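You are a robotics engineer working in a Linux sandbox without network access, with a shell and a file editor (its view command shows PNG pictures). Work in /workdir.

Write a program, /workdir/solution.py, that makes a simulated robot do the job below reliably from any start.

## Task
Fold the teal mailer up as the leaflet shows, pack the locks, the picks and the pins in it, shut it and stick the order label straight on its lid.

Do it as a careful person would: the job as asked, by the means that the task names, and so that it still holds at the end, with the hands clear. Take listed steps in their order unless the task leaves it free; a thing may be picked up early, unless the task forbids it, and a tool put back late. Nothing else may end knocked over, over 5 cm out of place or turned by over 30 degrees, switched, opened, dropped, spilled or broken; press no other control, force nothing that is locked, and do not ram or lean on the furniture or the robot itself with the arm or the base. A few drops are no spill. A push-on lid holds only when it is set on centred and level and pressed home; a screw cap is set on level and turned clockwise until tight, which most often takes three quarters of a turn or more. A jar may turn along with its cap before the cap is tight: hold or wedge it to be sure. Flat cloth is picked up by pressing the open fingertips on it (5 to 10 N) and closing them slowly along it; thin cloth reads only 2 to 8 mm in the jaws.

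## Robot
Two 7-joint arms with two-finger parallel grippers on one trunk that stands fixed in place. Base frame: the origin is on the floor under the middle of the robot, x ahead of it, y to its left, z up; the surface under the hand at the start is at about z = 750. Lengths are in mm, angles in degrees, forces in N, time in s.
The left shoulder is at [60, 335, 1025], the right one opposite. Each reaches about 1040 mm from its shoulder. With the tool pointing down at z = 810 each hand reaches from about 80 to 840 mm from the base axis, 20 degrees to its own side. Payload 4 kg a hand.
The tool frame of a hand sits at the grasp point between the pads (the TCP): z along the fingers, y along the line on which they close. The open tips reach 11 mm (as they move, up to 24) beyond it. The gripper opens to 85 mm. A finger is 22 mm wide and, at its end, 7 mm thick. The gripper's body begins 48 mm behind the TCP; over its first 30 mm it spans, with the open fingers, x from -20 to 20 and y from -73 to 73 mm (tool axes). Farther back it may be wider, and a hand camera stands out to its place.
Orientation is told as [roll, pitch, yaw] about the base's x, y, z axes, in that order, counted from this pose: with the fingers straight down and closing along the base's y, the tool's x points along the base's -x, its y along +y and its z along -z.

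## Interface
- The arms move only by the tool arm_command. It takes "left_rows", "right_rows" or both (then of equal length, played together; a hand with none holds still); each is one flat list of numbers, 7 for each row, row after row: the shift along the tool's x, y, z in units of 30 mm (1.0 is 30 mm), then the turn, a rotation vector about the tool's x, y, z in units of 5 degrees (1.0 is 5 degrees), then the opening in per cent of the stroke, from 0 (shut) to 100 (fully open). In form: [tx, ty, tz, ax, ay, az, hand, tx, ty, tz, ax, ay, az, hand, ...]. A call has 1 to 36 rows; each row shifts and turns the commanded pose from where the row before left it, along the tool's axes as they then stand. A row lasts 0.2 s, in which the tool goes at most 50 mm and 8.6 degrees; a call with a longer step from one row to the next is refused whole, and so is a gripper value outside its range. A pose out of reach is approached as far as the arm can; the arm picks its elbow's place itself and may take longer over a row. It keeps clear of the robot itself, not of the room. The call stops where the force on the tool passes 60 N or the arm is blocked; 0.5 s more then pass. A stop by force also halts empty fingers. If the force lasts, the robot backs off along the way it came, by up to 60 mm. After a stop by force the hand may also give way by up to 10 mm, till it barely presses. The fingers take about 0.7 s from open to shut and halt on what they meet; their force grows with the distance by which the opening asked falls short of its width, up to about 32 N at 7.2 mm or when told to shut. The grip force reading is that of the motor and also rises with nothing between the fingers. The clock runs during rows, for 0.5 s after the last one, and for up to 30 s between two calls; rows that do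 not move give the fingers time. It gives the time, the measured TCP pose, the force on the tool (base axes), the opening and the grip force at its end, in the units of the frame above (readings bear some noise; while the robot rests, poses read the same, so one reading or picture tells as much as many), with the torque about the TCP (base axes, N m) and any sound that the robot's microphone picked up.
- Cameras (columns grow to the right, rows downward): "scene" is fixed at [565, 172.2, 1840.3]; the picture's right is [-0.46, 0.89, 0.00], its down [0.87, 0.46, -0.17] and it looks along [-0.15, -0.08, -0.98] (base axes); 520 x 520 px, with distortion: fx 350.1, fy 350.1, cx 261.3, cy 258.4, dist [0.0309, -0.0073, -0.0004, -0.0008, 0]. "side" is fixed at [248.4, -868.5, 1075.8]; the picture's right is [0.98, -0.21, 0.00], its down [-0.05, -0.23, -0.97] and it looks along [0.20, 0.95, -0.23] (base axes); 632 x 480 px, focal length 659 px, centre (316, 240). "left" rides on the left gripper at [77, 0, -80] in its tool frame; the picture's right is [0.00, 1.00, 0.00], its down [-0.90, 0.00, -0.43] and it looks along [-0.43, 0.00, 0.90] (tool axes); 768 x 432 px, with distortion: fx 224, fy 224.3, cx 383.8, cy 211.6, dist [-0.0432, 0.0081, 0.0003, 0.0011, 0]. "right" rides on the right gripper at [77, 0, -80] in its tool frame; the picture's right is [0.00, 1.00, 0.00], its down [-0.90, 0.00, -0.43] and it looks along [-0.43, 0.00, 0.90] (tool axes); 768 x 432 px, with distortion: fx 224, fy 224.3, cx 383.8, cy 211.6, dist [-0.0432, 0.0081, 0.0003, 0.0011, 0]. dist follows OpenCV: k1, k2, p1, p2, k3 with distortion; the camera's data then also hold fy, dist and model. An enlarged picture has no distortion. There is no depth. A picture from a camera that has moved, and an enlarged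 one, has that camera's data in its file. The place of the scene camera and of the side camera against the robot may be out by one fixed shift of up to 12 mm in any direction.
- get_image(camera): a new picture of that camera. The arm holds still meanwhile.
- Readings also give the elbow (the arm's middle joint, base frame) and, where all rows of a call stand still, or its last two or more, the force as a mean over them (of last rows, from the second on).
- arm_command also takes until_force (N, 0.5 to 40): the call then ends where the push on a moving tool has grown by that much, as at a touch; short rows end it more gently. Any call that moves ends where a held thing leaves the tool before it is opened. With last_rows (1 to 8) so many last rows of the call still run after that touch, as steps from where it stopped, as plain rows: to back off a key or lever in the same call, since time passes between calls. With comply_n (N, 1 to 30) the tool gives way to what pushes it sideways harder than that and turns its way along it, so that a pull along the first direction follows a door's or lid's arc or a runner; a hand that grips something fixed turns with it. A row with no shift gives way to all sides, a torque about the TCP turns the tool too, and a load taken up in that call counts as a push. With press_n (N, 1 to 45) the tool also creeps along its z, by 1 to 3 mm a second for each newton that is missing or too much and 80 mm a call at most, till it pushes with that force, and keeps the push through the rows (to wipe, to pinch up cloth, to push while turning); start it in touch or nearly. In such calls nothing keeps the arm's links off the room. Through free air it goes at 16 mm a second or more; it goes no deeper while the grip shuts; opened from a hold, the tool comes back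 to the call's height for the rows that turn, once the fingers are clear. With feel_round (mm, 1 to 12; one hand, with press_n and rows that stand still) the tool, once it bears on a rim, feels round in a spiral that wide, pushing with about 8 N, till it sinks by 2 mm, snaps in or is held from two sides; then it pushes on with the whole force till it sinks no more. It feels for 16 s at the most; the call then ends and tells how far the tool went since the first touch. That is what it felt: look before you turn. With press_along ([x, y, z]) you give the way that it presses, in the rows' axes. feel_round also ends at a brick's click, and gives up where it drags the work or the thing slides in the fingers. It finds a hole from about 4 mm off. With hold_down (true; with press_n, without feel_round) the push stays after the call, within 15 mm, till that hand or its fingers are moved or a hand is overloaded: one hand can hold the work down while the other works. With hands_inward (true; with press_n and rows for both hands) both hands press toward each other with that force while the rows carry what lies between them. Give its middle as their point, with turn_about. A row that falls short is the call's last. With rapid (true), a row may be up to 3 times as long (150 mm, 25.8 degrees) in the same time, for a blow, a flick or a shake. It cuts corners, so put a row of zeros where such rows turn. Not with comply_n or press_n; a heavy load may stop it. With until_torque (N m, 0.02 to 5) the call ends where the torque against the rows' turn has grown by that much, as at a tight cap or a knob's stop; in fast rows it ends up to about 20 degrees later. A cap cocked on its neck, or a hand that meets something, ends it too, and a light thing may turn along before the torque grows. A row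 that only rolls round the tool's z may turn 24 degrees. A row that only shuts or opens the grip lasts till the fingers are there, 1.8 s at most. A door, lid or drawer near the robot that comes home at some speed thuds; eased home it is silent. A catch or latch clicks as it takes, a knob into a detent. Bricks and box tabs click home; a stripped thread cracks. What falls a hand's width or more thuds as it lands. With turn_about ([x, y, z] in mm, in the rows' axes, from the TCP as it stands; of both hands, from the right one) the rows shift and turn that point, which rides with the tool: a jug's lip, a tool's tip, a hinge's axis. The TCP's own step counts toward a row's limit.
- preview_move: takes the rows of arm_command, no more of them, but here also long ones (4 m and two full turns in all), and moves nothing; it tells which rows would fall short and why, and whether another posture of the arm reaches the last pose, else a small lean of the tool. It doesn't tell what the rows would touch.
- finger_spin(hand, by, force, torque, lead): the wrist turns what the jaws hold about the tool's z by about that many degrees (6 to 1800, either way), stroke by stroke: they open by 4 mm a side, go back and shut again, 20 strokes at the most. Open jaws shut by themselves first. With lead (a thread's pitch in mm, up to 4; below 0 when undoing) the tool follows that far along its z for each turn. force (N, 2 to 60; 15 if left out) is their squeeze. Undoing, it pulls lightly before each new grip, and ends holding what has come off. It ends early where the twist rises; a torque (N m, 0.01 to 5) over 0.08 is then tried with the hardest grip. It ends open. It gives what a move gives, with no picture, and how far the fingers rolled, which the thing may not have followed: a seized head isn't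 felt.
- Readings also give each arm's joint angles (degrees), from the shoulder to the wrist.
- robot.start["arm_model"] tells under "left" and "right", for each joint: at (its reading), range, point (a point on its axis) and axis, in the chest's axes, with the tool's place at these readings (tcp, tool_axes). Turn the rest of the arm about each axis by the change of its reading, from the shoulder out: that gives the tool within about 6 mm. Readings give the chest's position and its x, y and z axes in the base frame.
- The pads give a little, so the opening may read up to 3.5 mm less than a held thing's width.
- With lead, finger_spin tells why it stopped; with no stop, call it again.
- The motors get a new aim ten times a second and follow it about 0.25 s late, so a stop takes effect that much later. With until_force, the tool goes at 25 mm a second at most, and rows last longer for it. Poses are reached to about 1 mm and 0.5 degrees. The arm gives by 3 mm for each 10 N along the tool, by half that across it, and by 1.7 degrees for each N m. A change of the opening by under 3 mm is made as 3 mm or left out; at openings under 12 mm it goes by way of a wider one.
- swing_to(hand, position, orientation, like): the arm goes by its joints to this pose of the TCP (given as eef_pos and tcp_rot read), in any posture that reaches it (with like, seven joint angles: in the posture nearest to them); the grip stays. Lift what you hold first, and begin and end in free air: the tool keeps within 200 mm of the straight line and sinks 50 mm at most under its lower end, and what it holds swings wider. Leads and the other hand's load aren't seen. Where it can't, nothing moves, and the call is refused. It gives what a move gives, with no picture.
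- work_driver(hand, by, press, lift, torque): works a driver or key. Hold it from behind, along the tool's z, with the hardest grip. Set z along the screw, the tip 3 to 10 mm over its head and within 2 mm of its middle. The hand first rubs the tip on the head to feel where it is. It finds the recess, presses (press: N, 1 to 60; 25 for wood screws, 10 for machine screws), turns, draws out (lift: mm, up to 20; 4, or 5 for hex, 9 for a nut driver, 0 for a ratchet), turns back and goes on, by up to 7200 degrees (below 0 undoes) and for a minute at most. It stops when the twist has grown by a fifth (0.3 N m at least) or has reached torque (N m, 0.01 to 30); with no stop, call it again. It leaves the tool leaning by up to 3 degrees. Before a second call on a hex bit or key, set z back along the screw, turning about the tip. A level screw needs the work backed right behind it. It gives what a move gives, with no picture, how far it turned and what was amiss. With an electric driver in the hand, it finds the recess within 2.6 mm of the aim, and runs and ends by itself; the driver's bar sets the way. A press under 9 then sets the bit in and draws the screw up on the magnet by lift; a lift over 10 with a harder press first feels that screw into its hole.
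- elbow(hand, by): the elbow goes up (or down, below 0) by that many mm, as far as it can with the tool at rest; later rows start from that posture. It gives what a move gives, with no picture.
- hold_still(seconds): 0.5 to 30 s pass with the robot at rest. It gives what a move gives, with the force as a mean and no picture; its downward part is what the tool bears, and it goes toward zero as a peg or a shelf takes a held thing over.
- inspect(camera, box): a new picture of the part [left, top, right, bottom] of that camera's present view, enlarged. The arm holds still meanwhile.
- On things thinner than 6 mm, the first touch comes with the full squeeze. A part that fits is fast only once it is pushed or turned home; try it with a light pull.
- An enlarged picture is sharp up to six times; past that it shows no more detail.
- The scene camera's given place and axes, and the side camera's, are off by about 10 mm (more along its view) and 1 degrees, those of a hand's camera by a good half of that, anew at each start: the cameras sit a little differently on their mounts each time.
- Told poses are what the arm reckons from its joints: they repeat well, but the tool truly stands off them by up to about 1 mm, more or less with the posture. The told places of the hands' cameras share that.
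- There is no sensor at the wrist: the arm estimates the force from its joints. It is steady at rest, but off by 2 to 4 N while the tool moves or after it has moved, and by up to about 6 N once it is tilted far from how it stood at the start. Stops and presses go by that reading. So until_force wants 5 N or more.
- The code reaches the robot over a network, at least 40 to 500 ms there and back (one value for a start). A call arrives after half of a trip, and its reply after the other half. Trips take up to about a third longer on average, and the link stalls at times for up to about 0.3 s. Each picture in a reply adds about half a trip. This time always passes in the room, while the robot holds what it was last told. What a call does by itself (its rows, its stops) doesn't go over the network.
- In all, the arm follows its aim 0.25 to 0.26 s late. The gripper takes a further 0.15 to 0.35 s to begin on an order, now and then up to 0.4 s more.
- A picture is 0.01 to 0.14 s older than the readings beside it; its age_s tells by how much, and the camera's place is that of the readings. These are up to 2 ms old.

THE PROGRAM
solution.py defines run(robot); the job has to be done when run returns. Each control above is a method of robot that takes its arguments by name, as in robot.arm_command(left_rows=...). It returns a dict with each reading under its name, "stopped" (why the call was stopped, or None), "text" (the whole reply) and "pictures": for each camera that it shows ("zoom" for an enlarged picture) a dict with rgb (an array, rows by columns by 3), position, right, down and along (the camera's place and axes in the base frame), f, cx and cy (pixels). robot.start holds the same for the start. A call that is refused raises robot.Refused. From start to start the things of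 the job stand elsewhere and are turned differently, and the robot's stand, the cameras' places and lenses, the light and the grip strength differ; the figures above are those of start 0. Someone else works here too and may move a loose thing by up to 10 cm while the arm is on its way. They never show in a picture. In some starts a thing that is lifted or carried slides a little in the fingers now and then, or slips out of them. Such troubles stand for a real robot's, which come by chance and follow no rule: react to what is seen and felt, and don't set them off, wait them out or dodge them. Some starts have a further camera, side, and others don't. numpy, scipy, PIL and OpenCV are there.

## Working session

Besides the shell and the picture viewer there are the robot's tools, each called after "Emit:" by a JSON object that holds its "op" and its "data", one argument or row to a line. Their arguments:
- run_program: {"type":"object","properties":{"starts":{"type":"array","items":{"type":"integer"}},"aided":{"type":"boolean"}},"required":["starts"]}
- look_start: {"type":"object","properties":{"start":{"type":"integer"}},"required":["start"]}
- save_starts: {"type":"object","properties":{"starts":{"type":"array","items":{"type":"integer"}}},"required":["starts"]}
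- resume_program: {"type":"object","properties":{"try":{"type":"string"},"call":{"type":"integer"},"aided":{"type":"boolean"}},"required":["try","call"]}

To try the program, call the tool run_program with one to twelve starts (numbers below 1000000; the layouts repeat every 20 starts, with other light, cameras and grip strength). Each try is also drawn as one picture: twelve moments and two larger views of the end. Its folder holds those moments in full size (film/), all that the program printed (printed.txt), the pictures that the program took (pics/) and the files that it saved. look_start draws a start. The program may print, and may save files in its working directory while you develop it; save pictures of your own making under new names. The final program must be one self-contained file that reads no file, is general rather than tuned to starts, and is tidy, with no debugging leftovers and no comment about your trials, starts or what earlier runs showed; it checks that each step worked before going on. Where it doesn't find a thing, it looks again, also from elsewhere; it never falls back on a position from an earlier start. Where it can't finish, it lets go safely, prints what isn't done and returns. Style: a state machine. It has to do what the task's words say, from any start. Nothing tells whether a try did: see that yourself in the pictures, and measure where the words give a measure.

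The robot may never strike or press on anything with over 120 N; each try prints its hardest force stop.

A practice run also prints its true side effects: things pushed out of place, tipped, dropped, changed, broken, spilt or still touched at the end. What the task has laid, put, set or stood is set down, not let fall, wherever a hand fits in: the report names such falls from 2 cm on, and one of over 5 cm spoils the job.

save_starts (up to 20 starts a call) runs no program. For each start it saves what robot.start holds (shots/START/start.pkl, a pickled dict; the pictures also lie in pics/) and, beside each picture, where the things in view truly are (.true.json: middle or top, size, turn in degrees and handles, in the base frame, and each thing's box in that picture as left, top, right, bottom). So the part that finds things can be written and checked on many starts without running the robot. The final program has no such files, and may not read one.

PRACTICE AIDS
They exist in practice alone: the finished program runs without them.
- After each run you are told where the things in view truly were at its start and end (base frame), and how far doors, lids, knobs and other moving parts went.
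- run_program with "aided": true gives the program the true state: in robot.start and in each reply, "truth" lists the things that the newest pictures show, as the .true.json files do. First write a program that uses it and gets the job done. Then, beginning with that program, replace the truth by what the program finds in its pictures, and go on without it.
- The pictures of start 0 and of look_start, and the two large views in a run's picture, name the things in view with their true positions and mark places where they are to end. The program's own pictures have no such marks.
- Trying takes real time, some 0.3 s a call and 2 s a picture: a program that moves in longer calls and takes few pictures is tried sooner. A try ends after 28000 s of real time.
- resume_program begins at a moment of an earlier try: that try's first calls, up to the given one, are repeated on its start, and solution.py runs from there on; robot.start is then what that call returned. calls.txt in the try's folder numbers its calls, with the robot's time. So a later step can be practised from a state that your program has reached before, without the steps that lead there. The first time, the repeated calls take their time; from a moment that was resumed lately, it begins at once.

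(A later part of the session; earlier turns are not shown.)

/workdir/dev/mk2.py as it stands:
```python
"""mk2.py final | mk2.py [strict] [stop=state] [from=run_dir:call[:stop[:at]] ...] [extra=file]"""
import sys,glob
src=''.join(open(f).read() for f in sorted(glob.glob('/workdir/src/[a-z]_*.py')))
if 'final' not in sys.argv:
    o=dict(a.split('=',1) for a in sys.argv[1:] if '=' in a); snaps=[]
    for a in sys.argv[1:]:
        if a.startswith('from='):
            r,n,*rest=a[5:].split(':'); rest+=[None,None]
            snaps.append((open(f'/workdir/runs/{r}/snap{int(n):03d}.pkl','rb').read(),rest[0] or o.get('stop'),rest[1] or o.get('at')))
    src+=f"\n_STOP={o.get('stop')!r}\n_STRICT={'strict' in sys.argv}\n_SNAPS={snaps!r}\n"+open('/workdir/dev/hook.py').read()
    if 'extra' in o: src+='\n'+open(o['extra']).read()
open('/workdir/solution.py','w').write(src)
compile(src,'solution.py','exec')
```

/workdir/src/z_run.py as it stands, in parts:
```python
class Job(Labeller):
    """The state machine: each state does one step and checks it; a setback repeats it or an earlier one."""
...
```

```bash
cd /workdir; cat src/f_pack.py src/g_shut.py src/h_label.py src/z_run.py
```

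```text
# A way to take one of the goods: the open hand's aim in the base frame, the width between its jaws,
# whether the thing can go into the box like that, and how far the hand stays from all else.
Grip = namedtuple("Grip", "aim span plain room")


class Packer(Folder):
    """Putting the goods into the box."""

    ASIDE = vec(-170, -5, 0)  # the bench is free where a flap of the blank lay
    GRIP_DEPTH = 9.0  # how far under the top of the goods the fingertips go
    TIGHT = -3.0  # the least room with which a grip is tried; card walls give a little

    def is_packed(self, thing):
        u, v, w = self.box.frame.to_local(thing.frame.origin)
        return abs(u) < 72 and abs(v) < 40 and w < 48

    def pinpoint(self, thing, views, places, least):
        """Fits one of the goods as it might stand near each place, and takes the best fit if it beats `least`."""
        fits = [(least, thing.size, thing.frame)]
        for place, size in product(places, thing.sizes if self.attempt else thing.sizes[:1]):
            thing.lie(size, Frame(*place + size[2] * W, 0))
            self.sight.search(thing, views, 12, np.arange(-90, 90, 10), 3)
            share = self.sight.fit(thing, views, {"x": 4, "y": 4, "z": 6 if len(views) > 1 else 1, "yaw": 8}, (5, 3, 2))
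            # Edges blur against the box's dark floor, and in doubt a carton lies flat.
            fits.append((share + 0.2 * self.is_packed(thing) - 0.05 * thing.sizes.index(size), size, thing.frame))
        merit, size, frame = max(fits, key=lambda fit: fit[0])
        thing.lie(size, frame)
        return merit > least

    def notice(self, thing, view):
        places = self.sight.blobs(view, thing.colour, BENCH_Z + BOARD_HEIGHT + 12) - 12 * W
        return self.pinpoint(thing, [view], places, 0.6 - 0.05 * self.attempt)

    def look_closely(self, thing):
        """Fits one of the goods to two views from just above it; returns whether it is there."""
        frame = Frame(*thing.frame.origin, bearing(self.best_grip(thing).aim.axes[:, 0]))
        stances, views = [frame.aim_to_base(Aim(vec(0, v, 55), leaning(0, 0, U), STROKE)) for v in (50, -30)], []
        while min(self.room(stance, thing) for stance in stances) < 10:
            stances = [shifted(stance, 10 * W) for stance in stances]
        for stance, height in zip(stances, (190, 70)):
            self.arms.fly(BASE, {LEFT: stance}, height)
            views.append(self.sight.view("left"))
        return self.pinpoint(thing, views, [frame.to_base(-thing.size[2] * W)], 0.45)

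    def spot(self, thing):
        """Looks for one of the goods and its neighbours; after a mishap, first in and around the box."""
        stances = [(-90, -20, 230), (-390, 30, 230), (-200, 0, 260), (-450, 130, 280), (-330, -60, 280)]
        for stance in stances[self.attempt == 0:]:
            self.arms.fly(Frame(*self.place.origin, AHEAD), {LEFT: Aim(vec(*stance), leaning(0, 0, V), STROKE)}, 190)
            view = self.sight.view("left")
            seen = [other for other in self.goods.values()
                    if (other is thing or other.name not in self.laid) and self.notice(other, view)]
            if thing in seen and (thing.name in self.laid and self.is_packed(thing) or self.look_closely(thing)):
                return
        raise Setback(f"the {thing.name} are not in sight")

    def room(self, aim, thing):
        """How far the hand, at an aim in the base frame, stays from the mailer and from the other goods."""
        return min(clearance(aim, other.outline()) for other in (self.box, *self.goods.values()) if other is not thing)

    def way_aside(self, thing):
        return self.box.frame.to_base(self.ASIDE + thing.size[2] * W) - thing.frame.origin

    def best_grip(self, thing, plain_only=False):
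        """Upright by the sides if there is room for that; otherwise with less play, by the ends, or leaning."""
        options = []
        for quarter, lean, play in product(range(4), (0, -15, 15, -30, 30), (18, 9)):
            frame, by_ends = thing.frame.moved(-self.GRIP_DEPTH * W, 90 * quarter), quarter % 2
            span, plain = thing.size[1 - by_ends], not (by_ends or lean)
            aim = frame.aim_to_base(regapped(Aim(np.zeros(3), leaning(lean, 0, U), span), span + play))
            room = min(self.room(shifted(aim, way), thing) for way in (np.zeros(3), self.way_aside(thing))[:2 - plain])
            wound = abs(wrap(frame.yaw + 45 - bearing(frame.origin - SHOULDER[LEFT]))) / 180
            cramped = np.linalg.norm(drawn_back(aim, WRIST_TO_TCP).tip - SHOULDER[LEFT]) < WRIST_SPAN[0] + 15
            # Something unseen may be in the way, so each new attempt favours another grip.
            habit = 3 * (by_ends != (self.attempt == 2)) + 1.5 * ((play < 18) != (self.attempt == 1))
            cost = wound + habit + abs(lean) / 10 + 8 * cramped
            if plain or not plain_only:
                options.append((min(room, 6) - cost, Grip(aim, span, plain, room)))
        return max(options, key=lambda option: option[0])[1]

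    def take(self, thing, grip):
        if grip.room < self.TIGHT:
            raise Setback(f"there is no room to grip the {thing.name}")
        self.arms.fly(BASE, {LEFT: drawn_back(grip.aim, 50)}, self.tip(LEFT)[2] - 10)
        self.arms.move(BASE, {LEFT: [drawn_back(grip.aim, 20), grip.aim]}, 14)
        if self.arms.lag(LEFT) > 3.5:
            raise Setback(f"the fingers meet something beside the {thing.name}")
        shut = regapped(grip.aim, grip.span - 2.5)
        self.arms.move(BASE, {LEFT: [shut]})
        self.check_grip(LEFT, thing.name, grip.span - 1.5, grip.span + 4)
        self.loads[LEFT] = shut

    def carries(self):
        return LEFT in self.loads and self.arms.reading(LEFT, "opening") > self.loads[LEFT].gap + 1

    def put_down(self, side, aim):
        """Sets a carried thing down at an aim in the base frame."""
        self.arms.fly(BASE, {side: shifted(aim, 15 * W)}, 100)
        self.arms.move(BASE, {side: [aim]}, 8)
        del self.loads[side]
        self.arms.move(BASE, {side: [regapped(aim, aim.gap + 12), drawn_back(regapped(aim, aim.gap + 12), 70)]}, 20)

    def lay_in(self, thing):
        """Carries one of the goods over the wall and sets it down on the box's floor."""
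        (_, width, height), u = thing.size, thing.slot
        # Beside a wall the hand leans toward the middle; between two others the fingertips stay above them.
        lean = -18 * np.sign(u) if abs(u) > 20 else 0
        low = CARD + 1 + (height - self.GRIP_DEPTH) * cos(lean) + (width / 2 * abs(sin(lean)) if lean else 3)
        down = regapped(Aim(vec(u, 3, low), leaning(lean, 0, -V), width), width - 2.5)
        beside, room_to_turn = Aim(vec(-170, 0, height + 34), leaning(0, 0, -V), down.gap), self.tip(LEFT)[0] < -230
        self.fly({LEFT: beside}, height + 34 if room_to_turn else 115)
        over_wall = [down._replace(tip=vec(across, 3, low + 66)) for across in (-128, -50)]
        self.move({LEFT: [*over_wall, shifted(down, 25 * W), shifted(down, 10 * W), down]}, 27)
        if not self.carries():
            raise Setback(f"the {thing.name} slipped out of the fingers")
        del self.loads[LEFT]
        self.laid.add(thing.name)
        free = regapped(down, width + 5)
        self.move({LEFT: [free, drawn_back(free, 25), shifted(drawn_back(free, 25), 60 * W)]}, 25)

    def pack(self, name):
        """Packs one of the goods; if it lies awkwardly, it is first moved to the free bench beside the mailer."""
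        thing = self.goods[name]
        self.spot(thing)
        grip = self.best_grip(thing)
        if self.is_packed(thing) and (name in self.laid or grip.room < self.TIGHT or self.attempt > 2):
            return
        if not grip.plain:
            self.take(thing, grip)
            self.put_down(LEFT, shifted(self.loads[LEFT], self.way_aside(thing)))
            self.observe()
            self.spot(thing)
            grip = self.best_grip(thing, plain_only=True)
        self.take(thing, grip)
        self.lay_in(thing)
        self.fly({LEFT: Aim(vec(thing.slot / 2, 25, 125), leaning(0, 0, -V), STROKE)})
        if not self.pinpoint(thing, [self.sight.view("left")], [self.box.frame.to_base((thing.slot, 3, CARD))], 0.55):
            raise Setback(f"the {name} are not seen in the box")


class Closer(Packer):
    """Creasing the lid's flaps and shutting the lid with all three inside the box."""

    HINGE = vec(0, 52.5, 56.8)
    PUSH_AT = 65.0  # how far from its hinge a finger pushes the lid shut

    def by_lid(self, u, ahead, up, axes, gap=0.0):
        """An aim so far in front of the upright lid and so far above its hinge."""
        return Aim(self.HINGE + (u, -ahead, up), axes, gap)

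    def take_lid(self):
        """Holds the lid upright in the left hand."""
        if LEFT not in self.holds:
            self.observe({"lid": self.angle("lid")})
            lean = 1 - self.angle("lid")
            grip, halfway, upright = (shifted(self.on_lid(89, lean * share, 48), 9 * U) for share in (1, 0.5, 0))
            self.fly({LEFT: drawn_back(regapped(grip, STROKE), 90)})
            self.move({LEFT: [regapped(grip, STROKE), grip, halfway, upright]})
            self.check_grip(LEFT, "lid")
            self.keep(LEFT, "lid", upright, [regapped(upright, 50), drawn_back(regapped(upright, 50), 75)], lid=-20)
            self.box.state["lid"] = 1

    def crease_tuck(self):
        """Bends the tuck far forward, close by the hand that holds the lid so as not to twist it."""
        axes = leaning(25, 0, V)

        def behind(angle):
            return self.by_lid(-15, 32 * sin(angle) - HALF * cos(angle) + ramp(angle, (70, -11), (110, 11)),
                               100 + 32 * cos(angle) + HALF * sin(angle) + ramp(angle, (0, 0), (70, 3)), axes)

        self.take_lid()
        self.fly({RIGHT: self.by_lid(-15, -30, 132, axes)}, 230)
        self.move({RIGHT: [behind(angle) for angle in np.linspace(0, 145, 12)]}, 12)
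        self.arms.wait(2 + 2 * self.attempt)
        self.move({RIGHT: [behind(130), behind(110), behind(90), self.by_lid(10, 30, 170, axes),
                           self.by_lid(130, 30, 170, axes)]}, 25)
        self.observe({"tuck": 75}, ahead=60, lean=55)
        self.check("tuck", 55, 110)

    def by_wing(self, side, ahead, out, gap=0.0):
        """Jaws from the side, their front pad so far ahead of the lid and so far out from the wing's crease."""
        return self.by_lid(side * (83.5 + out), ahead - gap / 2, 46 + 0.3 * max(out, 0),
                           leaning(55 * side, 0, -side * U), gap)

    def double_wing(self, side):
        """Pushes a wing forward, slides narrowing jaws over it and the lid, and stays shut on the two."""
        at, wing = partial(self.by_wing, side), HAND[side] + " wing"
        self.move({side: [at(*key) for key in ((-9, 28), (8, 28), (22, 20), (32, 8), (32, -4), (28, -14))]}, 12)
        self.move({side: [at(28, -4), at(28, 36), *[at(30, 36, 54)] * 3]}, 20)
        self.move({side: [at(*key) for key in ((30, 12, 50), (29, 0, 44), (26, -14, 36), (19, -24, 26), (14, -30, 16.5),
                                               (14, -30, 16.5))]}, 10)
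        way_out = [at(*key) for key in ((14, -30, 18), (14, -30, 18), (18, -26, 24), (22, -15, 32), (24, 0, 38),
                                        (24, 20, 40), (24, 70, 40), (0, 130, 40))]
        self.keep(side, "wing", self.by_lid(53 * side, HALF, 46, way_out[0].axes), way_out, **{wing: 100})
        self.move({side: [self.held(side)] * 4})
        self.check_grip(side, "lid with its wing", 4.2, 14)
        self.box.state[wing] = 170

    def crease_wings(self):
        """Each hand in turn holds the lid while the other creases a wing; the right hand keeps hold of it."""
        self.take_lid()
        self.fly({RIGHT: self.by_wing(RIGHT, -30, 90)})
        self.move({RIGHT: [self.by_wing(RIGHT, -25, 28)]})
        self.double_wing(RIGHT)
        self.let_go(LEFT)
        self.move({LEFT: [*[self.by_wing(LEFT, -45, 70)] * 3, self.by_wing(LEFT, -45, 28)]})
        self.double_wing(LEFT)
        self.let_go(LEFT)
        self.box.state["lid"] = 1
        self.observe()

    def hold_wall(self):
        """Presses on top of the left wall, outside the lid's way."""
        aim = Aim(vec(-91.8, -10, 56.9), leaning(-22, 0, -U))
        self.fly({LEFT: shifted(aim, 10 * W)})
        self.keep(LEFT, "left wall", pushing(aim, -30 * W), [shifted(aim, 10 * W), shifted(aim, vec(-70, 0, 80))])
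        self.move({LEFT: [self.held(LEFT)]}, 7)

    def fork(self, opening, lean, gap):
        """Open jaws whose rear pad ends on the lid, which stands open by that angle; `lean` is toward the robot."""
        ahead, up = self.lid_point(opening) + gap / 2 * vec(cos(lean), -sin(lean))
        return self.by_lid(10, ahead, up, leaning(0, -lean, U), gap)

    def lid_point(self, opening):
        return self.PUSH_AT * vec(cos(opening), sin(opening)) + HALF * vec(-sin(opening), cos(opening))

    def tucking(self, opening, tuck, lever=24):
        """The fork whose front pad, so far from the tuck's crease, also holds the tuck bent to that angle."""
        slope = opening - tuck
        span = (100 * vec(cos(opening), sin(opening)) + lever * vec(cos(slope), sin(slope))
                + HALF * vec(-sin(slope), cos(slope)) - self.lid_point(opening))
        return self.fork(opening, -bearing(span), np.linalg.norm(span))

    def shut_lid(self):
        """One finger pushes the lid down while the other steers the tuck in behind the front wall."""
        self.hold_wall()
        self.let_go(RIGHT)
        if self.angle("lid") < 20:
            first, astride = 115, self.by_lid(10, 40 - STROKE / 2, self.PUSH_AT, leaning(0, 0, U), STROKE)
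        else:
            first = max(90 - self.angle("lid"), 35)
            astride = self.fork(first + 5, 0, STROKE)
        self.fly({RIGHT: astride}, 210)
        self.move({RIGHT: [self.fork(opening, 0, STROKE) for opening in np.linspace(first, 35, 9)]}, 12)
        self.move({RIGHT: [self.fork(35, 0, 70), *(self.tucking(*key) for key in (
            (35, 80), (35, 97), (35, 114), (35, 114), (28, 114), (19, 112), (14, 107, 18), (9, 102, 12)))]}, 5)
        self.move({RIGHT: [self.fork(*key) for key in (
            (8, 11, 42), (7, 9, 47), (6, 7, 52), (4, 5, 57), (2, 5, 57))]}, 4)
        self.move({RIGHT: [pushing(self.fork(0, 5, 57), -12 * W)]}, 2)
        self.arms.wait(1 + 3 * self.attempt)
        self.move({RIGHT: [shifted(self.fork(0, 5, 57), 9 * W)]}, 2)
        self.move({RIGHT: [shifted(self.fork(0, 5, 57), 80 * W)]}, 20)
        self.let_go(LEFT)
        self.observe({"lid": 91, "tuck": 90, "left wing": 90, "right wing": 90})
        self.check("lid", 76)


class Labeller(Closer):
    """Taking the label from its feeder and sticking it on the lid."""

    LID_TOP = 57.0
    LABEL_ON_LID = vec(19.5, 1, LID_TOP)

    def fetch_label(self):
        """Slides the right hand's jaws over the label's free edge from the side, shuts them and peels it off."""
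        self.label.colour = "bright"
        self.locate_label(15 + 60 * self.attempt)
        frame, axes = self.label.frame, leaning(85, 0, V)
        spread, shut = aims_with(axes, 21), aims_with(axes)
        self.arms.fly(frame, {RIGHT: spread(75, -25, 1)}, 150)
        self.arms.move(frame, {RIGHT: [spread(27, -25, 0.5), *[shut(27, -25, 0.5)] * 4]}, 10)
        self.loads[RIGHT] = frame.aim_to_base(shut(27, -25, 0.5))
        self.arms.move(frame, {RIGHT: [shut(27, -25, 10), shut(27, -22, 30), shut(27, -22, 70)]}, 4)

    def see_label(self, expected, pitch, radius):
        """Fits the label over the teal lid from above; returns whether it is there."""
        self.fly({LEFT: Aim(vec(-20, 0, 140), leaning(-35, 0, U), STROKE)}, 140)
        view = self.sight.view("left")
        self.label.colour, self.label.frame, self.label.state["pitch"] = "not teal", expected, pitch
        self.sight.search(self.label, [view], radius, np.arange(-30, 31, 3), 2)
        self.sight.fit(self.label, [view], {"x": 3, "y": 3, "z": 3, "yaw": 4}, (8, 4, 3))
        return view.evidence("teal")[self.label.cover(view)].mean() < -0.4

    def lay_label(self):
        """Holds the label over the lid, corrects its place by sight, and lowers it under a finger of the left hand."""
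        self.observe()
        axes, finger = leaning(70, 0, V), aims_with(leaning(0, 0, -U))
        shut, spread = aims_with(axes), aims_with(axes, 17)
        # The hand is steered in a frame that is moved until the label hangs straight over its place.
        wanted, frame = self.box.frame.moved(self.LABEL_ON_LID + (-2, 0, 27)), self.box.frame
        self.arms.fly(frame, {RIGHT: shut(42, -24, 100)}, 140)
        for _ in range(3):
            if not self.see_label(wanted, -25, 24):
                del self.loads[RIGHT]
                raise Setback("the label is not in the fingers", "fetch the label")
            pivot = self.label.frame.origin
            twist, shift = wrap(wanted.yaw - self.label.frame.yaw), (wanted.origin - pivot) * (1, 1, 0)
            frame = Frame(*(pivot + turn(W, twist) @ (frame.origin - pivot) + shift), frame.yaw + twist)
            self.arms.move(frame, {RIGHT: [shut(42, -24, 100)]}, 8)
            if abs(twist) < 2 and np.linalg.norm(shift) < 3:
                break
        self.arms.move(frame, {RIGHT: [shut(42, -24, 81)]}, 3)
        self.fly({LEFT: finger(-5, -10, 85)}, 130)
        self.arms.move(frame, {RIGHT: [*[spread(42, -24, 81)] * 3, spread(44, -24, 74)]}, 3)
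        del self.loads[RIGHT]
        self.move({LEFT: [finger(-5, -10, 66), finger(-5, -10, self.LID_TOP, 0, 0, -12)]}, 4)
        self.arms.move(frame, {RIGHT: [spread(80, -24, 74)]}, 3)
        self.arms.move(frame, {RIGHT: [spread(130, -24, 90), spread(170, -24, 140)]}, 10)
        self.move({LEFT: [finger(-5, -10, 80)]})
        if not self.see_label(self.box.frame.moved(self.LABEL_ON_LID), 0, 20):
            self.arms.move(frame, {RIGHT: [shut(170, -24, 140)]})
            self.loads[RIGHT] = self.arms.now(RIGHT)
            raise Setback("the label did not stay on the lid")

    def press_label(self):
        """Presses the label down all over, from the end that already sticks, and checks how it and the lid sit."""
        finger = aims_with(leaning(0, 0, -U))
        spots = [self.LABEL_ON_LID + (u, v, 0) for u in (-33, -11, 11, 33) for v in (0, 24, -24)]
        self.fly({LEFT: finger(*spots[0] + 12 * W)}, 80)
        self.move({LEFT: [aim for spot in spots for aim in (
            finger(*spot + 10 * W), *[finger(*spot - W, 0, 0, -10)] * 2, finger(*spot + 10 * W))]}, 13)
        self.observe({"lid": 91})
        self.check("lid", 76)
        found = self.see_label(self.box.frame.moved(self.LABEL_ON_LID), 0, 30)
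        self.look()
        if not found or abs(wrap(self.label.frame.yaw - self.box.frame.yaw)) > 8:
            raise Setback("the label is not seen straight on the lid")


class Job(Labeller):
    """The state machine: each state does one step and checks it; a setback repeats it or an earlier one."""

    ATTEMPTS = 4

    def __init__(self, robot):
        super().__init__(robot)
        self.states = {
            "find the blank": self.find_blank,
            "find the label": self.find_label,
            "square the blank up": self.square_up,
            "fold the front wall": self.fold_front,
            "crease the lid": self.crease_lid,
            "fold the back wall": self.fold_back,
            **{f"fold the {HAND[side]} {wall} ear": partial(self.fold_ear, side, wall)
               for side in (RIGHT, LEFT) for wall in ("back", "front")},
            "raise the left side": partial(self.raise_side, LEFT),
            "raise the right side": partial(self.raise_side, RIGHT),
            "roll the right side": partial(self.roll_side, RIGHT),
            "roll the left side": partial(self.roll_side, LEFT),
            **{f"pack the {name}": partial(self.pack, name) for name in GOODS},
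            "make room": self.make_room,
            "crease the tuck": self.crease_tuck,
            "crease the wings": self.crease_wings,
            "shut the lid": self.shut_lid,
            "fetch the label": self.fetch_label,
            "lay the label": self.lay_label,
            "press the label down": self.press_label,
        }
        self.state = next(iter(self.states))

    def free_hands(self, for_good=False):
        """Takes both hands off the mailer without dragging it; only the label stays in the hand for another go."""
        self.arms.wait(1)
        if not self.carries():
            self.loads.pop(LEFT, None)
        for side in sorted(HAND, key=lambda side: side in self.holds):
            try:
                if side in self.holds:
                    self.let_go(side)
                elif side not in self.loads:
                    now = self.arms.now(side)
                    grips = now.gap > self.arms.poses[side].gap + 1
                    loose = regapped(now, min(now.gap + 25, STROKE)) if grips else now
                    self.arms.move(BASE, {side: [loose, drawn_back(loose, 70 * (now.tip[2] < BENCH_Z + 140))]}, 20)
                elif side == LEFT or for_good:
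                    self.put_down(side, self.loads[side])
            except (Setback, self.robot.Refused) as trouble:
                print(f"While freeing the {HAND[side]} hand: {trouble}")

    def recover(self):
        self.free_hands()
        if self.place is not None:
            self.observe({flap: self.angle(flap) for flap in ("front", "back", "lid", "left outer", "right outer")
                          if flap not in self.locked})

    def run(self):
        order, setbacks, troubled = [*self.states, None], Counter(), False
        while self.state and setbacks[self.state] < self.ATTEMPTS:
            self.attempt = setbacks[self.state]
            try:
                if troubled:
                    self.recover()
                self.states[self.state]()
                self.state, troubled = order[order.index(self.state) + 1], False
            except (Setback, self.robot.Refused) as trouble:
                print(f"Setback in '{self.state}': {trouble}")
                redo = getattr(trouble, "redo", None) or self.state
                setbacks.update({self.state, redo})
                self.state, troubled = redo, True
        if self.state:
            self.free_hands(for_good=True)
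            print("Not done:", ", ".join(order[order.index(self.state):-1]))
        else:
            print("The mailer is folded, packed, shut and labelled.")


def run(robot):
    Job(robot).run()
```

```bash
cd /workdir; cat dev/x_iron.py; echo ------; cat dev/x_refit.py; echo ------; cat dev/hook.py; ls runs | tail -40
```

```text
_good=Job.iron_side
def _bad(self,side):
    if self.attempt: return _good(self,side)
    def finger(u, w, lean, inward=0, down=0):
        return Aim(vec(side * u, -12, w), leaning(side * lean, 0, V), 0, vec(-side * inward, 0, -down))
    self.fly({side: finger(190, 55, 25)}, 125)
    self.move({side: [finger(150, 48, 25), finger(115, 62, 25), finger(96, 68, 25)]}, 14)
    self.move({side: [finger(*key) for key in ((85, 69, 20, 4, 3), (80, 66, 10, 4, 6), (79, 62, 0, 3, 12),(79, 60, -6, 3, 22), (79, 58, -12, 3, 32))]}, 3)
    self.arms.wait(2)
    self.move({side: [finger(79, 62, -12), finger(95, 75, 0), finger(150, 120, 15)]}, 15)
Job.iron_side=_bad
------
# resume a try of the final build with a snapshot of another try on the same start
_run0=Job.run
def _refit(self):
    st=self.robot.start; old=self.box.frame
    x=self.robot.truth['teal mailer']
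    self.box.frame=Frame(x['centre'][0],x['centre'][1],BENCH_Z,x['yaw'])
    views=[self.sight.view(c,st) for c in st['pictures'] if c in HAND.values()]
    bent={f:4 for f in list(self.box.panels)[1:] if abs(self.box.state[f])>3 and f not in self.locked}
    self.sight.fit(self.box,views,{"x":5,"y":5,"yaw":3,**bent},(8,4,2))
    new=self.box.frame
    for side in HAND:
        if side in self.holds:
            h=self.holds[side]; now=self.arms.now(side); d=new.to_local(now.tip)-h.aim.tip; d[2]=0
            LOG('hold off by',d)
            self.holds[side]=h._replace(frame=new.moved(d))
            self.arms.poses[side]=self.arms.pose(side,new.moved(d).aim_to_base(h.aim))
        else: self.arms.poses[side]=self.arms.measured(side)._replace(gap=STROKE)
    LOG('truth',{_short(k):v['now'] for k,v in self.robot.truth.items() if 'now' in v})
    _run0(self)
Job.run=_refit
------

# ======== dev hook
import builtins as _b, sys as _sys, pickle as _pk, time as _tm
np.set_printoptions(precision=1,suppress=True,linewidth=200)
def LOG(*a):
    with open('log.txt','a') as f: _b.print(*a,file=f)
def _key(n): return n.replace('teal mailer ','').replace(' wall','').replace('lid wing','wing')
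def _short(n): return n.replace('right ','R').replace('left ','L').replace(' ','_')
class Spy:
    def __init__(s,r,n=0): s.r=r; s.start=r.start; s.Refused=r.Refused; s.n=n; s.seen={}; s.job=None; s.truth={}; s.fresh={}; s.note(r.start,'start')
    def note(s,out,name):
        t={_key(x['name']):x for x in out.get('truth') or []}; s.truth.update(t); s.fresh.update({k:s.n for k in t})
        j=s.job
        if out.get('pictures'):
            pk={k:{**v,'rgb':cv2.imencode('.png',np.asarray(v['rgb'],np.uint8))[1]} for k,v in out['pictures'].items() if k!='side'}
            _pk.dump(dict(pics=pk,truth=dict(s.truth),state=dict(j.box.state) if j else None,mounts={k:v.copy() for k,v in j.sight.mounts.items()} if j else None,where=s.where()),open(f'view{s.n:03d}.pkl','wb'))
        txt=[]
        for k,x in t.items():
            if k=='teal mailer' and j:
                c=j.box.frame.to_local(x['centre']); st=f"box({c[0]:.0f},{c[1]:.0f},{c[2]:.0f};{wrap(x['yaw']-j.box.frame.yaw):.0f})".replace('-0','0')+(f" tilt{x['tilt']}" if x['tilt'] else '')
                key=(tuple(x['centre']),x['yaw'],x['tilt'])
                o=s.seen.get(k)
                if o is None or np.abs(np.subtract(o[0],key[0])).max()>1.5 or abs(o[1]-key[1])>1.5: txt.append(st); s.seen[k]=key
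            elif 'now' in x and x['name'].startswith('teal'):
                if abs(s.seen.get(k,0)-x['now'])>=2.5: txt.append(f"{_short(k)}={x['now']:.0f}"); s.seen[k]=x['now']
            elif k in('locks','pins','picks','order label') and j:
                o=s.seen.get(k); key=(x['centre'],x['yaw'],x['tilt'])
                if o is not None and (np.abs(np.subtract(o[0],key[0])).max()>2.5 or abs(o[1]-key[1])>2.5):
                    c=j.box.frame.to_local(x['centre']); txt.append(f"{k}({c[0]:.0f},{c[1]:.0f},{c[2]:.0f};{wrap(x['yaw']-j.box.frame.yaw):.0f},t{x['tilt']:.0f})"); s.seen[k]=key
                if o is None: s.seen[k]=key
        return ' '.join(sorted(txt))
    def where(s):
        f=_sys._getframe(); out=[]
        while f:
            if isinstance(f.f_locals.get('self'),Job) and f.f_code.co_name not in('run','<lambda>','<listcomp>','move','fly','look','step','observe2'): out.append((f.f_code.co_name,f.f_lineno))
            f=f.f_back
        return out[0][0] if out else ''
    def __getattr__(s,name):
        def call(**kw):
            out=getattr(s.r,name)(**kw); s.n+=1; j=s.job; txt=f'#{s.n} {s.where()}'
            if name=='arm_command':
                old=j.arms.reply; j.arms.reply=out
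                for sd,h in HAND.items():
                    if h+'_rows' in kw:
                        t=j.tip(sd); F=j.box.frame.axes.T@out[h+'_wrist_force']; g=kw[h+'_rows'][-1]*.85
                        txt+=f" {h[0]}[{t[0]:.0f} {t[1]:.0f} {t[2]:.0f}]"+(f" F({F[0]:.0f} {F[1]:.0f} {F[2]:.0f})" if np.abs(F).max()>4.5 else '')+(f" op{out[h+'_opening']:.1f}"+(f"/{out[h+'_finger_force']:.0f}N" if g>1 else '') if out[h+'_opening']>g+.6 and g<75 else '')
                        q=out[h+'_joint angles']
                        if max(abs(q[k]) for k in (0,2,4,6))>165 or q[3]>141 or q[3]<12 or not 4<q[5]<112: txt+=f' q{np.round(q).astype(int).tolist()}'
                j.arms.reply=old
            if name in('arm_command','elbow'):
                old=j.arms.reply; j.arms.reply=out
                for sd,h in HAND.items():
                    p=j.arms.measured(sd); wr=p.tcp-WRIST_TO_TCP*p.axes[:,2]; o=unit(wr-SHOULDER[sd]); e=vec(*out[h+'_elbow'])-SHOULDER[sd]; up=unit(W-o*o[2])
                    sw=math.degrees(math.atan2(e@np.cross(up,o),e@up))
                    if abs(sw-s.seen.get(h,0))>(15 if name!='elbow' else 2): txt+=f' sw{h[0]}={sw:.0f}'; s.seen[h]=sw
                j.arms.reply=old
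            if name!='arm_command': txt+=' '+{'get_image':'look','hold_still':'wait'}.get(name,name)
            extra=['!'+l[:190] for l in out['text'].split('\n') if not l.startswith(('stops so far','left_','right_','chest','time_s','left joints','right joints'))] if name!='get_image' else []
            tr=s.note(out,name)
            if name in('arm_command','elbow','swing_to'):
                with open('joints.txt','a') as f: _b.print(s.n,s.where(),name[:3],*[np.round(out[h+'_joint angles']).astype(int).tolist() for h in HAND.values()],file=f)
            if name in('arm_command','elbow') or extra or tr: LOG(txt,'|',tr,*extra)
            return out
        return call
def _seen(job,spy,tag):
    b=job.box; x=spy.truth.get('teal mailer'); txt=f'  SEEN {tag}'
    if x:
        c=b.frame.to_local(x['centre']); txt+=f" err({c[0]:.1f},{c[1]:.1f};{wrap(x['yaw']-b.frame.yaw):.1f})"
    for k in list(b.panels)[1:]:
        t=spy.truth.get(k,{}).get('now')
        if t is not None and abs(t-b.state[k])>4: txt+=f" {_short(k)}={b.state[k]:.0f}/{t:.0f}"+('' if spy.n-spy.fresh[k]<3 else '?')
    LOG(txt)
_fit=Sight.fit; _T0=_tm.time()
def run(robot):
    global _STOP
    snap=None
    if _SNAPS and robot.start['time_s']>1:
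        snap,_STOP,_AT=min(((_pk.loads(a),b,c) for a,b,c in _SNAPS),key=lambda s:abs(s[0].get('time',robot.start['time_s'])-robot.start['time_s'])+sum(np.linalg.norm(s[0]['poses'][k][0]-robot.start[h+'_eef_pos']) for k,h in HAND.items()))
    spy=Spy(robot,snap['n'] if snap else 0); job=Job(spy); spy.job=job
    def fit(self,thing,*a,**k):
        t0=_tm.process_time(); r=_fit(self,thing,*a,**k); tag=f'{thing.name} {r:.2f} {_tm.process_time()-t0:.1f}s'
        if thing is job.box: _seen(job,spy,tag)
        else:
            x=spy.truth.get({'label':'order label'}.get(thing.name,thing.name)); c=thing.frame.to_local(x['centre'])+(0,0,8*(thing.name!='label')) if x else thing.frame.origin
            LOG('  SEEN',tag,c,f"{wrap((x['yaw'] if x else 0)-thing.frame.yaw,180):.1f}")
        return r
    Sight.fit=fit
    
    if snap:
        job.state=snap['state']; spy.start={**robot.start,'arm_model':snap['model']}; spy.seen=snap['seen']
        job.arms.poses={k:Pose(*v) for k,v in snap['poses'].items()}
        for k,v in snap['mounts'].items(): job.sight.mounts[k][:]=v
        for t in _things(job): t.state.update(snap['things'].get(t.name,{}))
        job.holds={k:_hold(job,h) for k,h in snap['holds'].items()}; job.loads.update({k:Aim(*a) for k,a in snap.get('loads',{}).items()})
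        job.place=Frame(*snap['place']) if snap['place'] else None
        job.__dict__.update(snap['plain'])
        if _AT: job.state=_AT
        for k in HAND:
            m=job.arms.measured(k)
            if k not in job.holds and np.linalg.norm(m.tcp-job.arms.poses[k].tcp)>4: job.arms.poses[k]=m; LOG('pose reset',k)
    states=job.states
    def wrapped(name,f):
        def step():
            LOG(f"== {name} #{spy.n} t={job.arms.reply['time_s']:.0f} try {job.attempt} real={_tm.time()-_T0:.0f}")
            _pk.dump(dict(n=spy.n,time=job.arms.reply['time_s'],state=name,model=spy.start['arm_model'],seen=spy.seen,poses={k:tuple(v) for k,v in job.arms.poses.items()},mounts=job.sight.mounts,things={t.name:t.state for t in _things(job)},
                holds={k:(tuple(h.aim),[tuple(w) for w in h.way_out],h.springs,h.part,(*h.frame.origin,h.frame.yaw)) for k,h in job.holds.items()},loads={k:tuple(a) for k,a in job.loads.items()},place=(*job.place.origin,job.place.yaw) if job.place else None,
                plain={k:v for k,v in job.__dict__.items() if isinstance(v,(int,float,str,list,set,tuple)) and k!='attempt'}),open(f'snap{spy.n:03d}.pkl','wb'))
            if name==_STOP: raise SystemExit
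            try: return f()
            except (Setback,robot.Refused) as e:
                LOG('SETBACK',e)
                if _STRICT: raise SystemExit
                raise
        return step
    job.states={k:wrapped(k,f) for k,f in states.items()}
    try: job.run()
    except SystemExit: pass
    LOG('time',job.arms.reply['time_s'],f'real={_tm.time()-_T0:.0f}')
def _things(job): return [job.box,job.label,*getattr(job,'goods',{}).values()]

def _hold(job,h):
    if len(h)>4: return Hold(h[3],Frame(*h[4]),Aim(*h[0]),[Aim(*w) for w in h[1]],h[2])
    f=job.box.frame; return Hold(h[3],f,f.aim_to_local(Aim(*h[0])),[f.aim_to_local(Aim(*w)) for w in h[1]],h[2])
086_start2
086_start3
086_start5
086_start7
086_start9
087_start0
087_start16
087_start17
087_start18
087_start5
087_start7
088_start1000
088_start1001
088_start1002
088_start1003
088_start1004
088_start1005
088_start1006
088_start1007
088_start1008
088_start1009
088_start1010
088_start1011
089_start1000
089_start1001
089_start1002
089_start1004
089_start1008
089_start1012
089_start1013
089_start1014
090_start1004
091_start1004
092_start1001
093_start1000
094_start1008
095_start1008
096_start1001
097_start1001
098_start1004
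```

```bash
cd /workdir; cat src/c_sight.py
```

```text
# ---------------------------------------------------------------- shapes

CARD = 2.7
HALF = CARD / 2
# A flat convex piece: its outline and, for a flap, its parent, a point of its crease and the way it points.
Panel = namedtuple("Panel", "outline parent crease outward", defaults=(None, None, None))


def mirrored(half):
    return half + [(-u, v) for u, v in reversed(half)]


def mailer_panels():
    """The die-cut blank as it lies flat."""
    panels = {
        "floor": Panel(mirrored([(88, -51.5), (88, 51.5)])),
        "front": Panel(mirrored([(85, -51.5), (85, -106.5)]), "floor", (0, -51.5), -V),
        "back": Panel(mirrored([(85, 51.5), (85, 107)]), "floor", (0, 51.5), V),
        "lid": Panel(mirrored([(77.5, 107), (77.5, 207)]), "back", (0, 107), V),
        "tuck": Panel(mirrored([(73, 207), (73, 234), (69, 246), (60, 254), (50, 256)]), "lid", (0, 207), V),
    }
    for side, name in HAND.items():
        def flap(outline, parent, crease):
            return Panel([(side * u, v) for u, v in outline], parent, (side * crease, 0), side * U)
        ear = [(85, 54.7), (85, 105), (108, 103.7), (133, 89), (133, 54.7)]
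        wing = [(77.5, 108.8), (93, 113.7), (110, 130.7), (123.5, 151.5), (123.5, 184.5), (77.5, 200.5)]
        panels[name + " front ear"] = flap([(u, -v) for u, v in ear], "front", 85)
        panels[name + " back ear"] = flap(ear, "back", 85)
        panels[name + " wing"] = flap(wing, "lid", 77.5)
        panels[name + " outer"] = flap([(88, -53.5), (88, 53.5), (143.4, 53.5), (143.4, -53.5)], "floor", 88)
        panels[name + " top"] = flap([(143.4, -49.3), (143.4, 49.3), (150, 49.3), (150, -49.3)], name + " outer", 143.4)
        panels[name + " inner"] = flap([(150, -49.2), (150, 49.2), (204, 46), (204, -46)], name + " top", 150)
    return panels


def block_panels(length, width, height):
    """The top of a block and its four sides, hung from the top's edges."""
    a, b = length / 2, width / 2
    panels = {"top": Panel(mirrored([(a, -b), (a, b)]))}
    for sign in (-1, 1):
        panels[f"end{sign}"] = Panel([(sign * u, v) for u, v in ((a, -b), (a, b), (a + height, b), (a + height, -b))],
                                     "top", (sign * a, 0), sign * U)
        panels[f"side{sign}"] = Panel(mirrored([(a, sign * b), (a, sign * (b + height))]),
                                      "top", (0, sign * b), sign * V)
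    return panels


class Thing:
    """Hinged panels of one colour. The state holds x, y, z, yaw, pitch and the angle of each flap."""

    def __init__(self, name, colour, panels, thickness=0.0, spacing=8.0, folded=0.0):
        self.name, self.colour, self.panels, self.thickness = name, colour, panels, thickness
        self.state = dict(x=0.0, y=0.0, z=BENCH_Z, yaw=0.0, pitch=0.0, **{key: folded for key in list(panels)[1:]})
        self.corners = {key: np.pad(np.array(panel.outline, float), ((0, 0), (0, 1))) for key, panel in panels.items()}
        self.rims = {key: self.rim(corners, spacing) for key, corners in self.corners.items()}

    @staticmethod
    def rim(corners, spacing):
        """Points along an outline, clear of its corners, with the direction of the edge and its outward normal."""
        samples = []
        for a, b in zip(corners, np.roll(corners, -1, 0)):
            length, along = np.linalg.norm(b - a), unit(b - a)
            normal = np.cross(along, W)
            normal *= np.sign(normal @ (a - corners.mean(0)))
            count = max(1, round((length - 8) / spacing))
            samples += [(a + along * (4 + (length - 8) * (i + 0.5) / count), along, normal) for i in range(count)]
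        return np.array(samples).transpose(1, 0, 2)

    @property
    def frame(self):
        return Frame(*(self.state[key] for key in ("x", "y", "z", "yaw")))

    @frame.setter
    def frame(self, frame):
        self.state.update(zip(("x", "y", "z", "yaw"), (*frame.origin, frame.yaw)))

    def placements(self, state):
        """Rotation and offset that take each panel from the flat drawing to the base frame."""
        placed = {}
        for key, panel in self.panels.items():
            if panel.parent is None:
                placed[key] = (turn(W, state["yaw"]) @ turn(V, state["pitch"]),
                               vec(state["x"], state["y"], state["z"] + self.thickness / 2))
            else:
                axes, offset = placed[panel.parent]
                fold, crease = turn(np.cross(panel.outward, W), state[key]), vec(*panel.crease, 0)
                placed[key] = axes @ fold, offset + axes @ (crease - fold @ crease)
        return placed

    def outline(self):
        """Points along the edges of all panels."""
        return np.concatenate([offset + self.rims[key][0] @ axes.T
                               for key, (axes, offset) in self.placements(self.state).items()])

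    def silhouette(self, view):
        """The rim points that the view shows against the background.

        Returns for each its panel, its place on that panel and the outward normal in the picture."""
        faces, found = [], []
        for key, (axes, offset) in self.placements(self.state).items():
            middle = offset + axes @ self.corners[key].mean(0)
            face = W * math.copysign(self.thickness / 2, axes[:, 2] @ (view.position - middle))
            faces.append(view.ideal(offset + (self.corners[key] + face) @ axes.T))
            points, along, normals = self.rims[key]
            placed = offset + (points + face) @ axes.T
            outward = view.normals(view.ideal, placed, along @ axes.T, normals @ axes.T)
            found.append((np.full(len(points), key), points + face, view.ideal(placed) + 1.5 * outward,
                          view.normals(view.project, placed, along @ axes.T, normals @ axes.T), view.shows(placed)))
        keys, points, beyond, normals, keep = map(np.concatenate, zip(*found))
        for face in faces:
            edges, offsets = np.roll(face, -1, 0) - face, beyond[:, None] - face
            sides = edges[:, 0] * offsets[..., 1] - edges[:, 1] * offsets[..., 0]
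            keep &= ~((sides > 0).all(1) | (sides < 0).all(1))
        return keys[keep], points[keep], normals[keep]

    def cover(self, view):
        """Which pixels of the view's half-size picture the thing covers."""
        mask = np.zeros(view.evidence(self.colour).shape, np.uint8)
        for key, (axes, offset) in self.placements(self.state).items():
            corners = (view.ideal(offset + self.corners[key] @ axes.T) + view.centre) / 2
            cv2.fillConvexPoly(mask, np.round(np.clip(corners, -4000, 4000) * 8).astype(np.int32), 1, shift=3)
        return mask > 0

    def place(self, state, keys, points):
        placed = np.empty_like(points)
        for key, (axes, offset) in self.placements(state).items():
            mine = keys == key
            placed[mine] = offset + points[mine] @ axes.T
        return placed


class Carton(Thing):
    """One of the goods; its frame lies in the middle of its top, and `slot` is its u in the box."""

    def __init__(self, name, colour, size, slot):
        self.name, self.colour, self.slot = name, colour, slot
        self.sizes = size, (size[0], size[2], size[1])  # lying flat, and fallen on its side
        self.lie(size, BASE)

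    def lie(self, size, frame):
        super().__init__(self.name, self.colour, block_panels(*size), spacing=4, folded=-90.0)
        self.size, self.frame = size, frame


# ---------------------------------------------------------------- sight

def balanced(rgb):
    """The picture without its colour cast, judged by the pixels that are nearly grey."""
    rgb = np.asarray(rgb, np.float32)
    pixels = rgb[::3, ::3].reshape(-1, 3)
    grey = pixels[(pixels.min(1) > 30) & (pixels.max(1) < np.minimum(1.5 * pixels.min(1), 250))]
    return rgb / np.median(grey / grey[:, 1:2], 0) if len(grey) > 100 else rgb


def colour_map(rgb, colour):
    """How strongly each pixel has the colour, whatever its brightness."""
    r, g, b = rgb.transpose(2, 0, 1)
    if colour == "bright":
        return np.log(rgb.mean(2) + 12) / 2.2
    excess = {"teal": lambda: np.minimum(g, b) - r - abs(g - b) / 2,
              "not teal": lambda: r + abs(g - b) / 2 - np.minimum(g, b),
              "red": lambda: r - np.maximum(g, b) - abs(g - b) / 2,
              "blue": lambda: 1.3 * (b - np.maximum(r, g)),
              "yellow": lambda: np.minimum(r, g) - b - abs(r - g) / 2}[colour]()
    return excess / (rgb.max(2) + 25)


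class View:
    """One picture, with its camera's place and the error of that camera's mount (shift, then turn)."""

    def __init__(self, picture, mount):
        self.rgb, self.mount, self.maps = balanced(picture["rgb"]), mount, {}
        self.position = vec(*picture["position"])
        self.axes = np.array([picture[key] for key in ("right", "down", "along")], float)
        self.focal = vec(picture["f"], picture.get("fy", picture["f"]))
        self.centre = vec(picture["cx"], picture["cy"]) - 0.5
        self.lens = picture.get("dist", [0.0] * 5)

    def ideal(self, points):
        """Pixel offsets from the centre as a lens without distortion would give them."""
        seen = ((points - self.position) @ self.axes.T - self.mount[:3]) @ spin(np.radians(self.mount[3:]))
        return self.focal * seen[..., :2] / np.maximum(seen[..., 2:], 1.0)

    def project(self, points):
        return self.distorted(self.ideal(points))

    def distorted(self, offsets):
        x, y = np.moveaxis(np.clip(offsets / self.focal, -3, 3), -1, 0)
        k1, k2, p1, p2, k3 = self.lens
        r2 = x * x + y * y
        radial = 1 + r2 * (k1 + r2 * (k2 + r2 * k3))
        return self.centre + self.focal * np.stack([x * radial + 2 * p1 * x * y + p2 * (r2 + 2 * x * x),
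                                                    y * radial + 2 * p2 * x * y + p1 * (r2 + 2 * y * y)], -1)

    def shows(self, points):
        pixels = self.project(points)
        inside = (pixels > 4).all(-1) & (pixels < vec(*self.rgb.shape[1::-1]) - 5).all(-1)
        return inside & (np.abs(self.ideal(points) / self.focal) < 2.2).all(-1)

    @staticmethod
    def normals(projection, points, along, outward):
        at = projection(points)
        normals = (projection(points + along) - at)[:, ::-1] * (1, -1)
        normals *= np.where(((projection(points + outward) - at) * normals).sum(1) < 0, -1, 1)[:, None]
        return normals / (np.linalg.norm(normals, axis=1, keepdims=True) + 1e-9)

    def sample(self, colour, pixels):
        if colour not in self.maps:
            self.maps[colour] = cv2.GaussianBlur(colour_map(self.rgb, colour), (0, 0), 0.7)
        flat = pixels.reshape(-1, 2).astype(np.float32)
        grid = np.pad(flat, ((0, -len(flat) % 1024), (0, 0))).reshape(-1, 1024, 2)
        values = cv2.remap(self.maps[colour], grid, None, cv2.INTER_LINEAR, borderMode=cv2.BORDER_REPLICATE)
        return values.ravel()[:len(flat)].reshape(pixels.shape[:-1])

    def evidence(self, colour):
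        """A half-size picture without distortion: +1 on the colour, -1 off it, 0 where it is too dark to tell."""
        if (colour, "evidence") not in self.maps:
            height, width = self.rgb.shape[:2]
            flat = np.stack(np.meshgrid(np.arange(0, width, 2), np.arange(0, height, 2)), -1) - self.centre
            pixels = self.distorted(flat)
            lit = self.sample("bright", pixels) > math.log(40) / 2.2
            self.maps[colour, "evidence"] = np.where(self.sample(colour, pixels) > 0.16, 1.0, -1.0 * lit)
        return self.maps[colour, "evidence"]

    def edges(self, colour, pixels, normals, reach):
        """Where the colour ends along each normal within so many pixels, and whether it does."""
        steps = np.arange(-reach - 2, reach + 2.1, 0.5)
        profile = self.sample(colour, pixels[:, None] + steps[:, None] * normals[:, None])
        fall = profile[:, :-6] - profile[:, 6:]
        best = fall[:, 1:-1].argmax(1) + 1
        before, peak, after = (fall[np.arange(len(fall)), best + k] for k in (-1, 0, 1))
        offset = steps[best + 3] + 0.25 * (before - after) / np.minimum(before - 2 * peak + after, -1e-6)
        return pixels + offset[:, None] * normals, (peak > 0.16) & (peak >= before) & (peak >= after)


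Match = namedtuple("Match", "view keys points normals targets")


class Sight:
    """Finds things by fitting their silhouettes to the edges in pictures."""

    def __init__(self, robot):
        self.robot = robot
        self.mounts = {camera: np.zeros(6) for camera in ("left", "right", "scene")}

    def view(self, camera, reply=None):
        reply = reply or self.robot.get_image(camera=camera)
        return View(reply["pictures"][camera], self.mounts[camera])

    @staticmethod
    def matches(thing, views, reach):
        """Pairs silhouette points with nearby edges; also tells how many points there were."""
        found, total = [], 0
        for view in views:
            keys, points, normals = thing.silhouette(view)
            if len(keys):
                pixels = view.project(thing.place(thing.state, keys, points))
                targets, good = view.edges(thing.colour, pixels, normals, reach)
                found.append(Match(view, keys[good], points[good], normals[good], targets[good]))
                total += len(keys)
        return found, total

    @staticmethod
    def misses(thing, state, matches):
        return np.concatenate([((m.view.project(thing.place(state, m.keys, m.points)) - m.targets) * m.normals).sum(1)
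                               for m in matches] + [np.zeros(0)])

    def fit(self, thing, views, doubts, reaches=(6, 3, 2), cameras=()):
        """Adjusts the parts of the state named in doubts, and the mounts of the cameras, to the views.

        Returns the share of the silhouette that then lies on an edge."""
        names = list(doubts)
        start = np.concatenate([[thing.state[name] for name in names], [0.0], np.zeros(6 * len(cameras))])
        spread = np.concatenate([[doubts[name] for name in names], [0.4],
                                 np.tile([6, 6, 6, 0.7, 0.7, 0.7], len(cameras))])
        values = start.copy()
        for index, camera in enumerate(cameras):
            values[len(names) + 1 + 6 * index:][:6] = self.mounts[camera]

        def adopt(guess):
            thing.state.update(zip(names, map(float, guess)))
            for number, name in enumerate(cameras):
                self.mounts[name][:] = guess[len(names) + 1 + 6 * number:][:6]

        for reach in reaches:
            matches, _ = self.matches(thing, views, reach)

            def residuals(guess):
                adopt(guess)
                miss = self.misses(thing, thing.state, matches) + guess[len(names)]
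                softened = np.sign(miss) * np.sqrt(np.log1p((miss / (0.3 * reach)) ** 2)) * 0.3 * reach
                return np.concatenate([softened, (guess - start) / spread])

            values = least_squares(residuals, values, x_scale=spread, max_nfev=12).x
            adopt(values)
        matches, total = self.matches(thing, views, 2)
        return np.sum(np.abs(self.misses(thing, thing.state, matches) + values[len(names)]) < 1.2) / max(total, 1)

    @staticmethod
    def scan(thing, views, name, values, expected):
        """Sets one angle to the value at which the thing best covers its colour; in doubt, near the expected one."""
        def merit(value):
            thing.state[name] = value
            return sum(view.evidence(thing.colour)[thing.cover(view)].sum() for view in views) - abs(value - expected)
        thing.state[name] = float(max(values, key=merit))

    @staticmethod
    def search(thing, views, radius, turns, step, pivot=(0, 0, 0)):
        """Moves the thing to the shift and turn about the pivot at which most of its outline has an edge."""
        pivot = thing.frame.to_base(pivot)
        span = np.arange(-radius, radius + 0.1, step)
        shifts = np.stack(np.meshgrid(span, span, [0.0]), -1).reshape(-1, 3)
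        scores = np.zeros((len(turns), len(shifts)))
        for view in views:
            keys, points, normals = thing.silhouette(view)
            if not len(keys):
                continue
            pick = slice(None, None, len(keys) // 70 + 1)
            placed = thing.place(thing.state, keys[pick], points[pick])
            # The shift along the bench that moves each point outward in the picture.
            outward = np.stack([((view.project(placed + axis) - view.project(placed)) * normals[pick]).sum(1)
                                for axis in (U, V, np.zeros(3))], 1)
            outward *= step / (np.linalg.norm(outward, axis=1, keepdims=True) + 1e-9)
            for index, by in enumerate(turns):
                inner, outer = (view.sample(thing.colour, view.project(
                    pivot + (placed + way * outward - pivot) @ turn(W, by).T + shifts[:, None])) for way in (-1, 1))
                scores[index] += np.clip(inner - outer, -0.35, 0.35).mean(1)
        index, place = np.unravel_index(scores.argmax(), scores.shape)
        frame = thing.frame
        thing.frame = Frame(*(pivot + turn(W, turns[index]) @ (frame.origin - pivot) + shifts[place]),
                            frame.yaw + turns[index])

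    @staticmethod
    def patches(views, colour, z):
        """A 4 mm grid of points on a level plane over the bench, and which of them a view shows in the colour."""
        grid = np.stack(np.meshgrid(np.arange(120, 900, 4), np.arange(-750, 900, 4), [z]), -1)[:, :, 0]
        seen = np.any([view.shows(grid) & (view.sample(colour, view.project(grid)) > 0.3) for view in views], 0)
        return grid, seen.astype(np.float32)

    def densest(self, views, colour, z):
        """The point of the bench around which the views show most of the colour."""
        grid, seen = self.patches(views, colour, z)
        return grid.reshape(-1, 3)[cv2.GaussianBlur(seen, (0, 0), 20).argmax()]

    def blobs(self, view, colour, z):
        """The middles of lone patches of the colour that have about the size of the goods, the likeliest first."""
        grid, seen = self.patches([view], colour, z)
        merit = cv2.GaussianBlur(seen, (0, 0), 3) - 1.5 * cv2.GaussianBlur(seen, (0, 0), 10)
        peaks = (merit > 0.12) & (merit == cv2.dilate(merit, np.ones((11, 11), np.uint8)))
        return grid[peaks][np.argsort(-merit[peaks])][:4]
```

```bash
cd /workdir; cat > dev/x_iron2.py <<'E'
_good=Job.iron_side
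def _bad(self,side):
    if self.attempt: return _good(self,side)
Job.iron_side=_bad
E
cat dev/x_refit.py dev/x_iron2.py > dev/x_both.py
python3 dev/mk2.py stop="pack the locks" "from=089_start1004:162" "from=089_start1001:156" extra=dev/x_both.py; grep -n "== " runs/098_start1004/log.txt | head; cat runs/098_start1004/calls.txt | sed -n 158,166p
```

```text
4:== roll the right side #162 t=429 try 0 real=1
27:== roll the left side #185 t=483 try 0 real=143
51:== pack the locks #209 t=546 try 0 real=306
158 419.7 s arm_command
159 422.3 s arm_command
160 424.6 s arm_command
161 429.1 s arm_command
162 429.4 s get_image
163 431.5 s arm_command
164 433.3 s arm_command
165 433.6 s get_image
166 438.5 s arm_command
```

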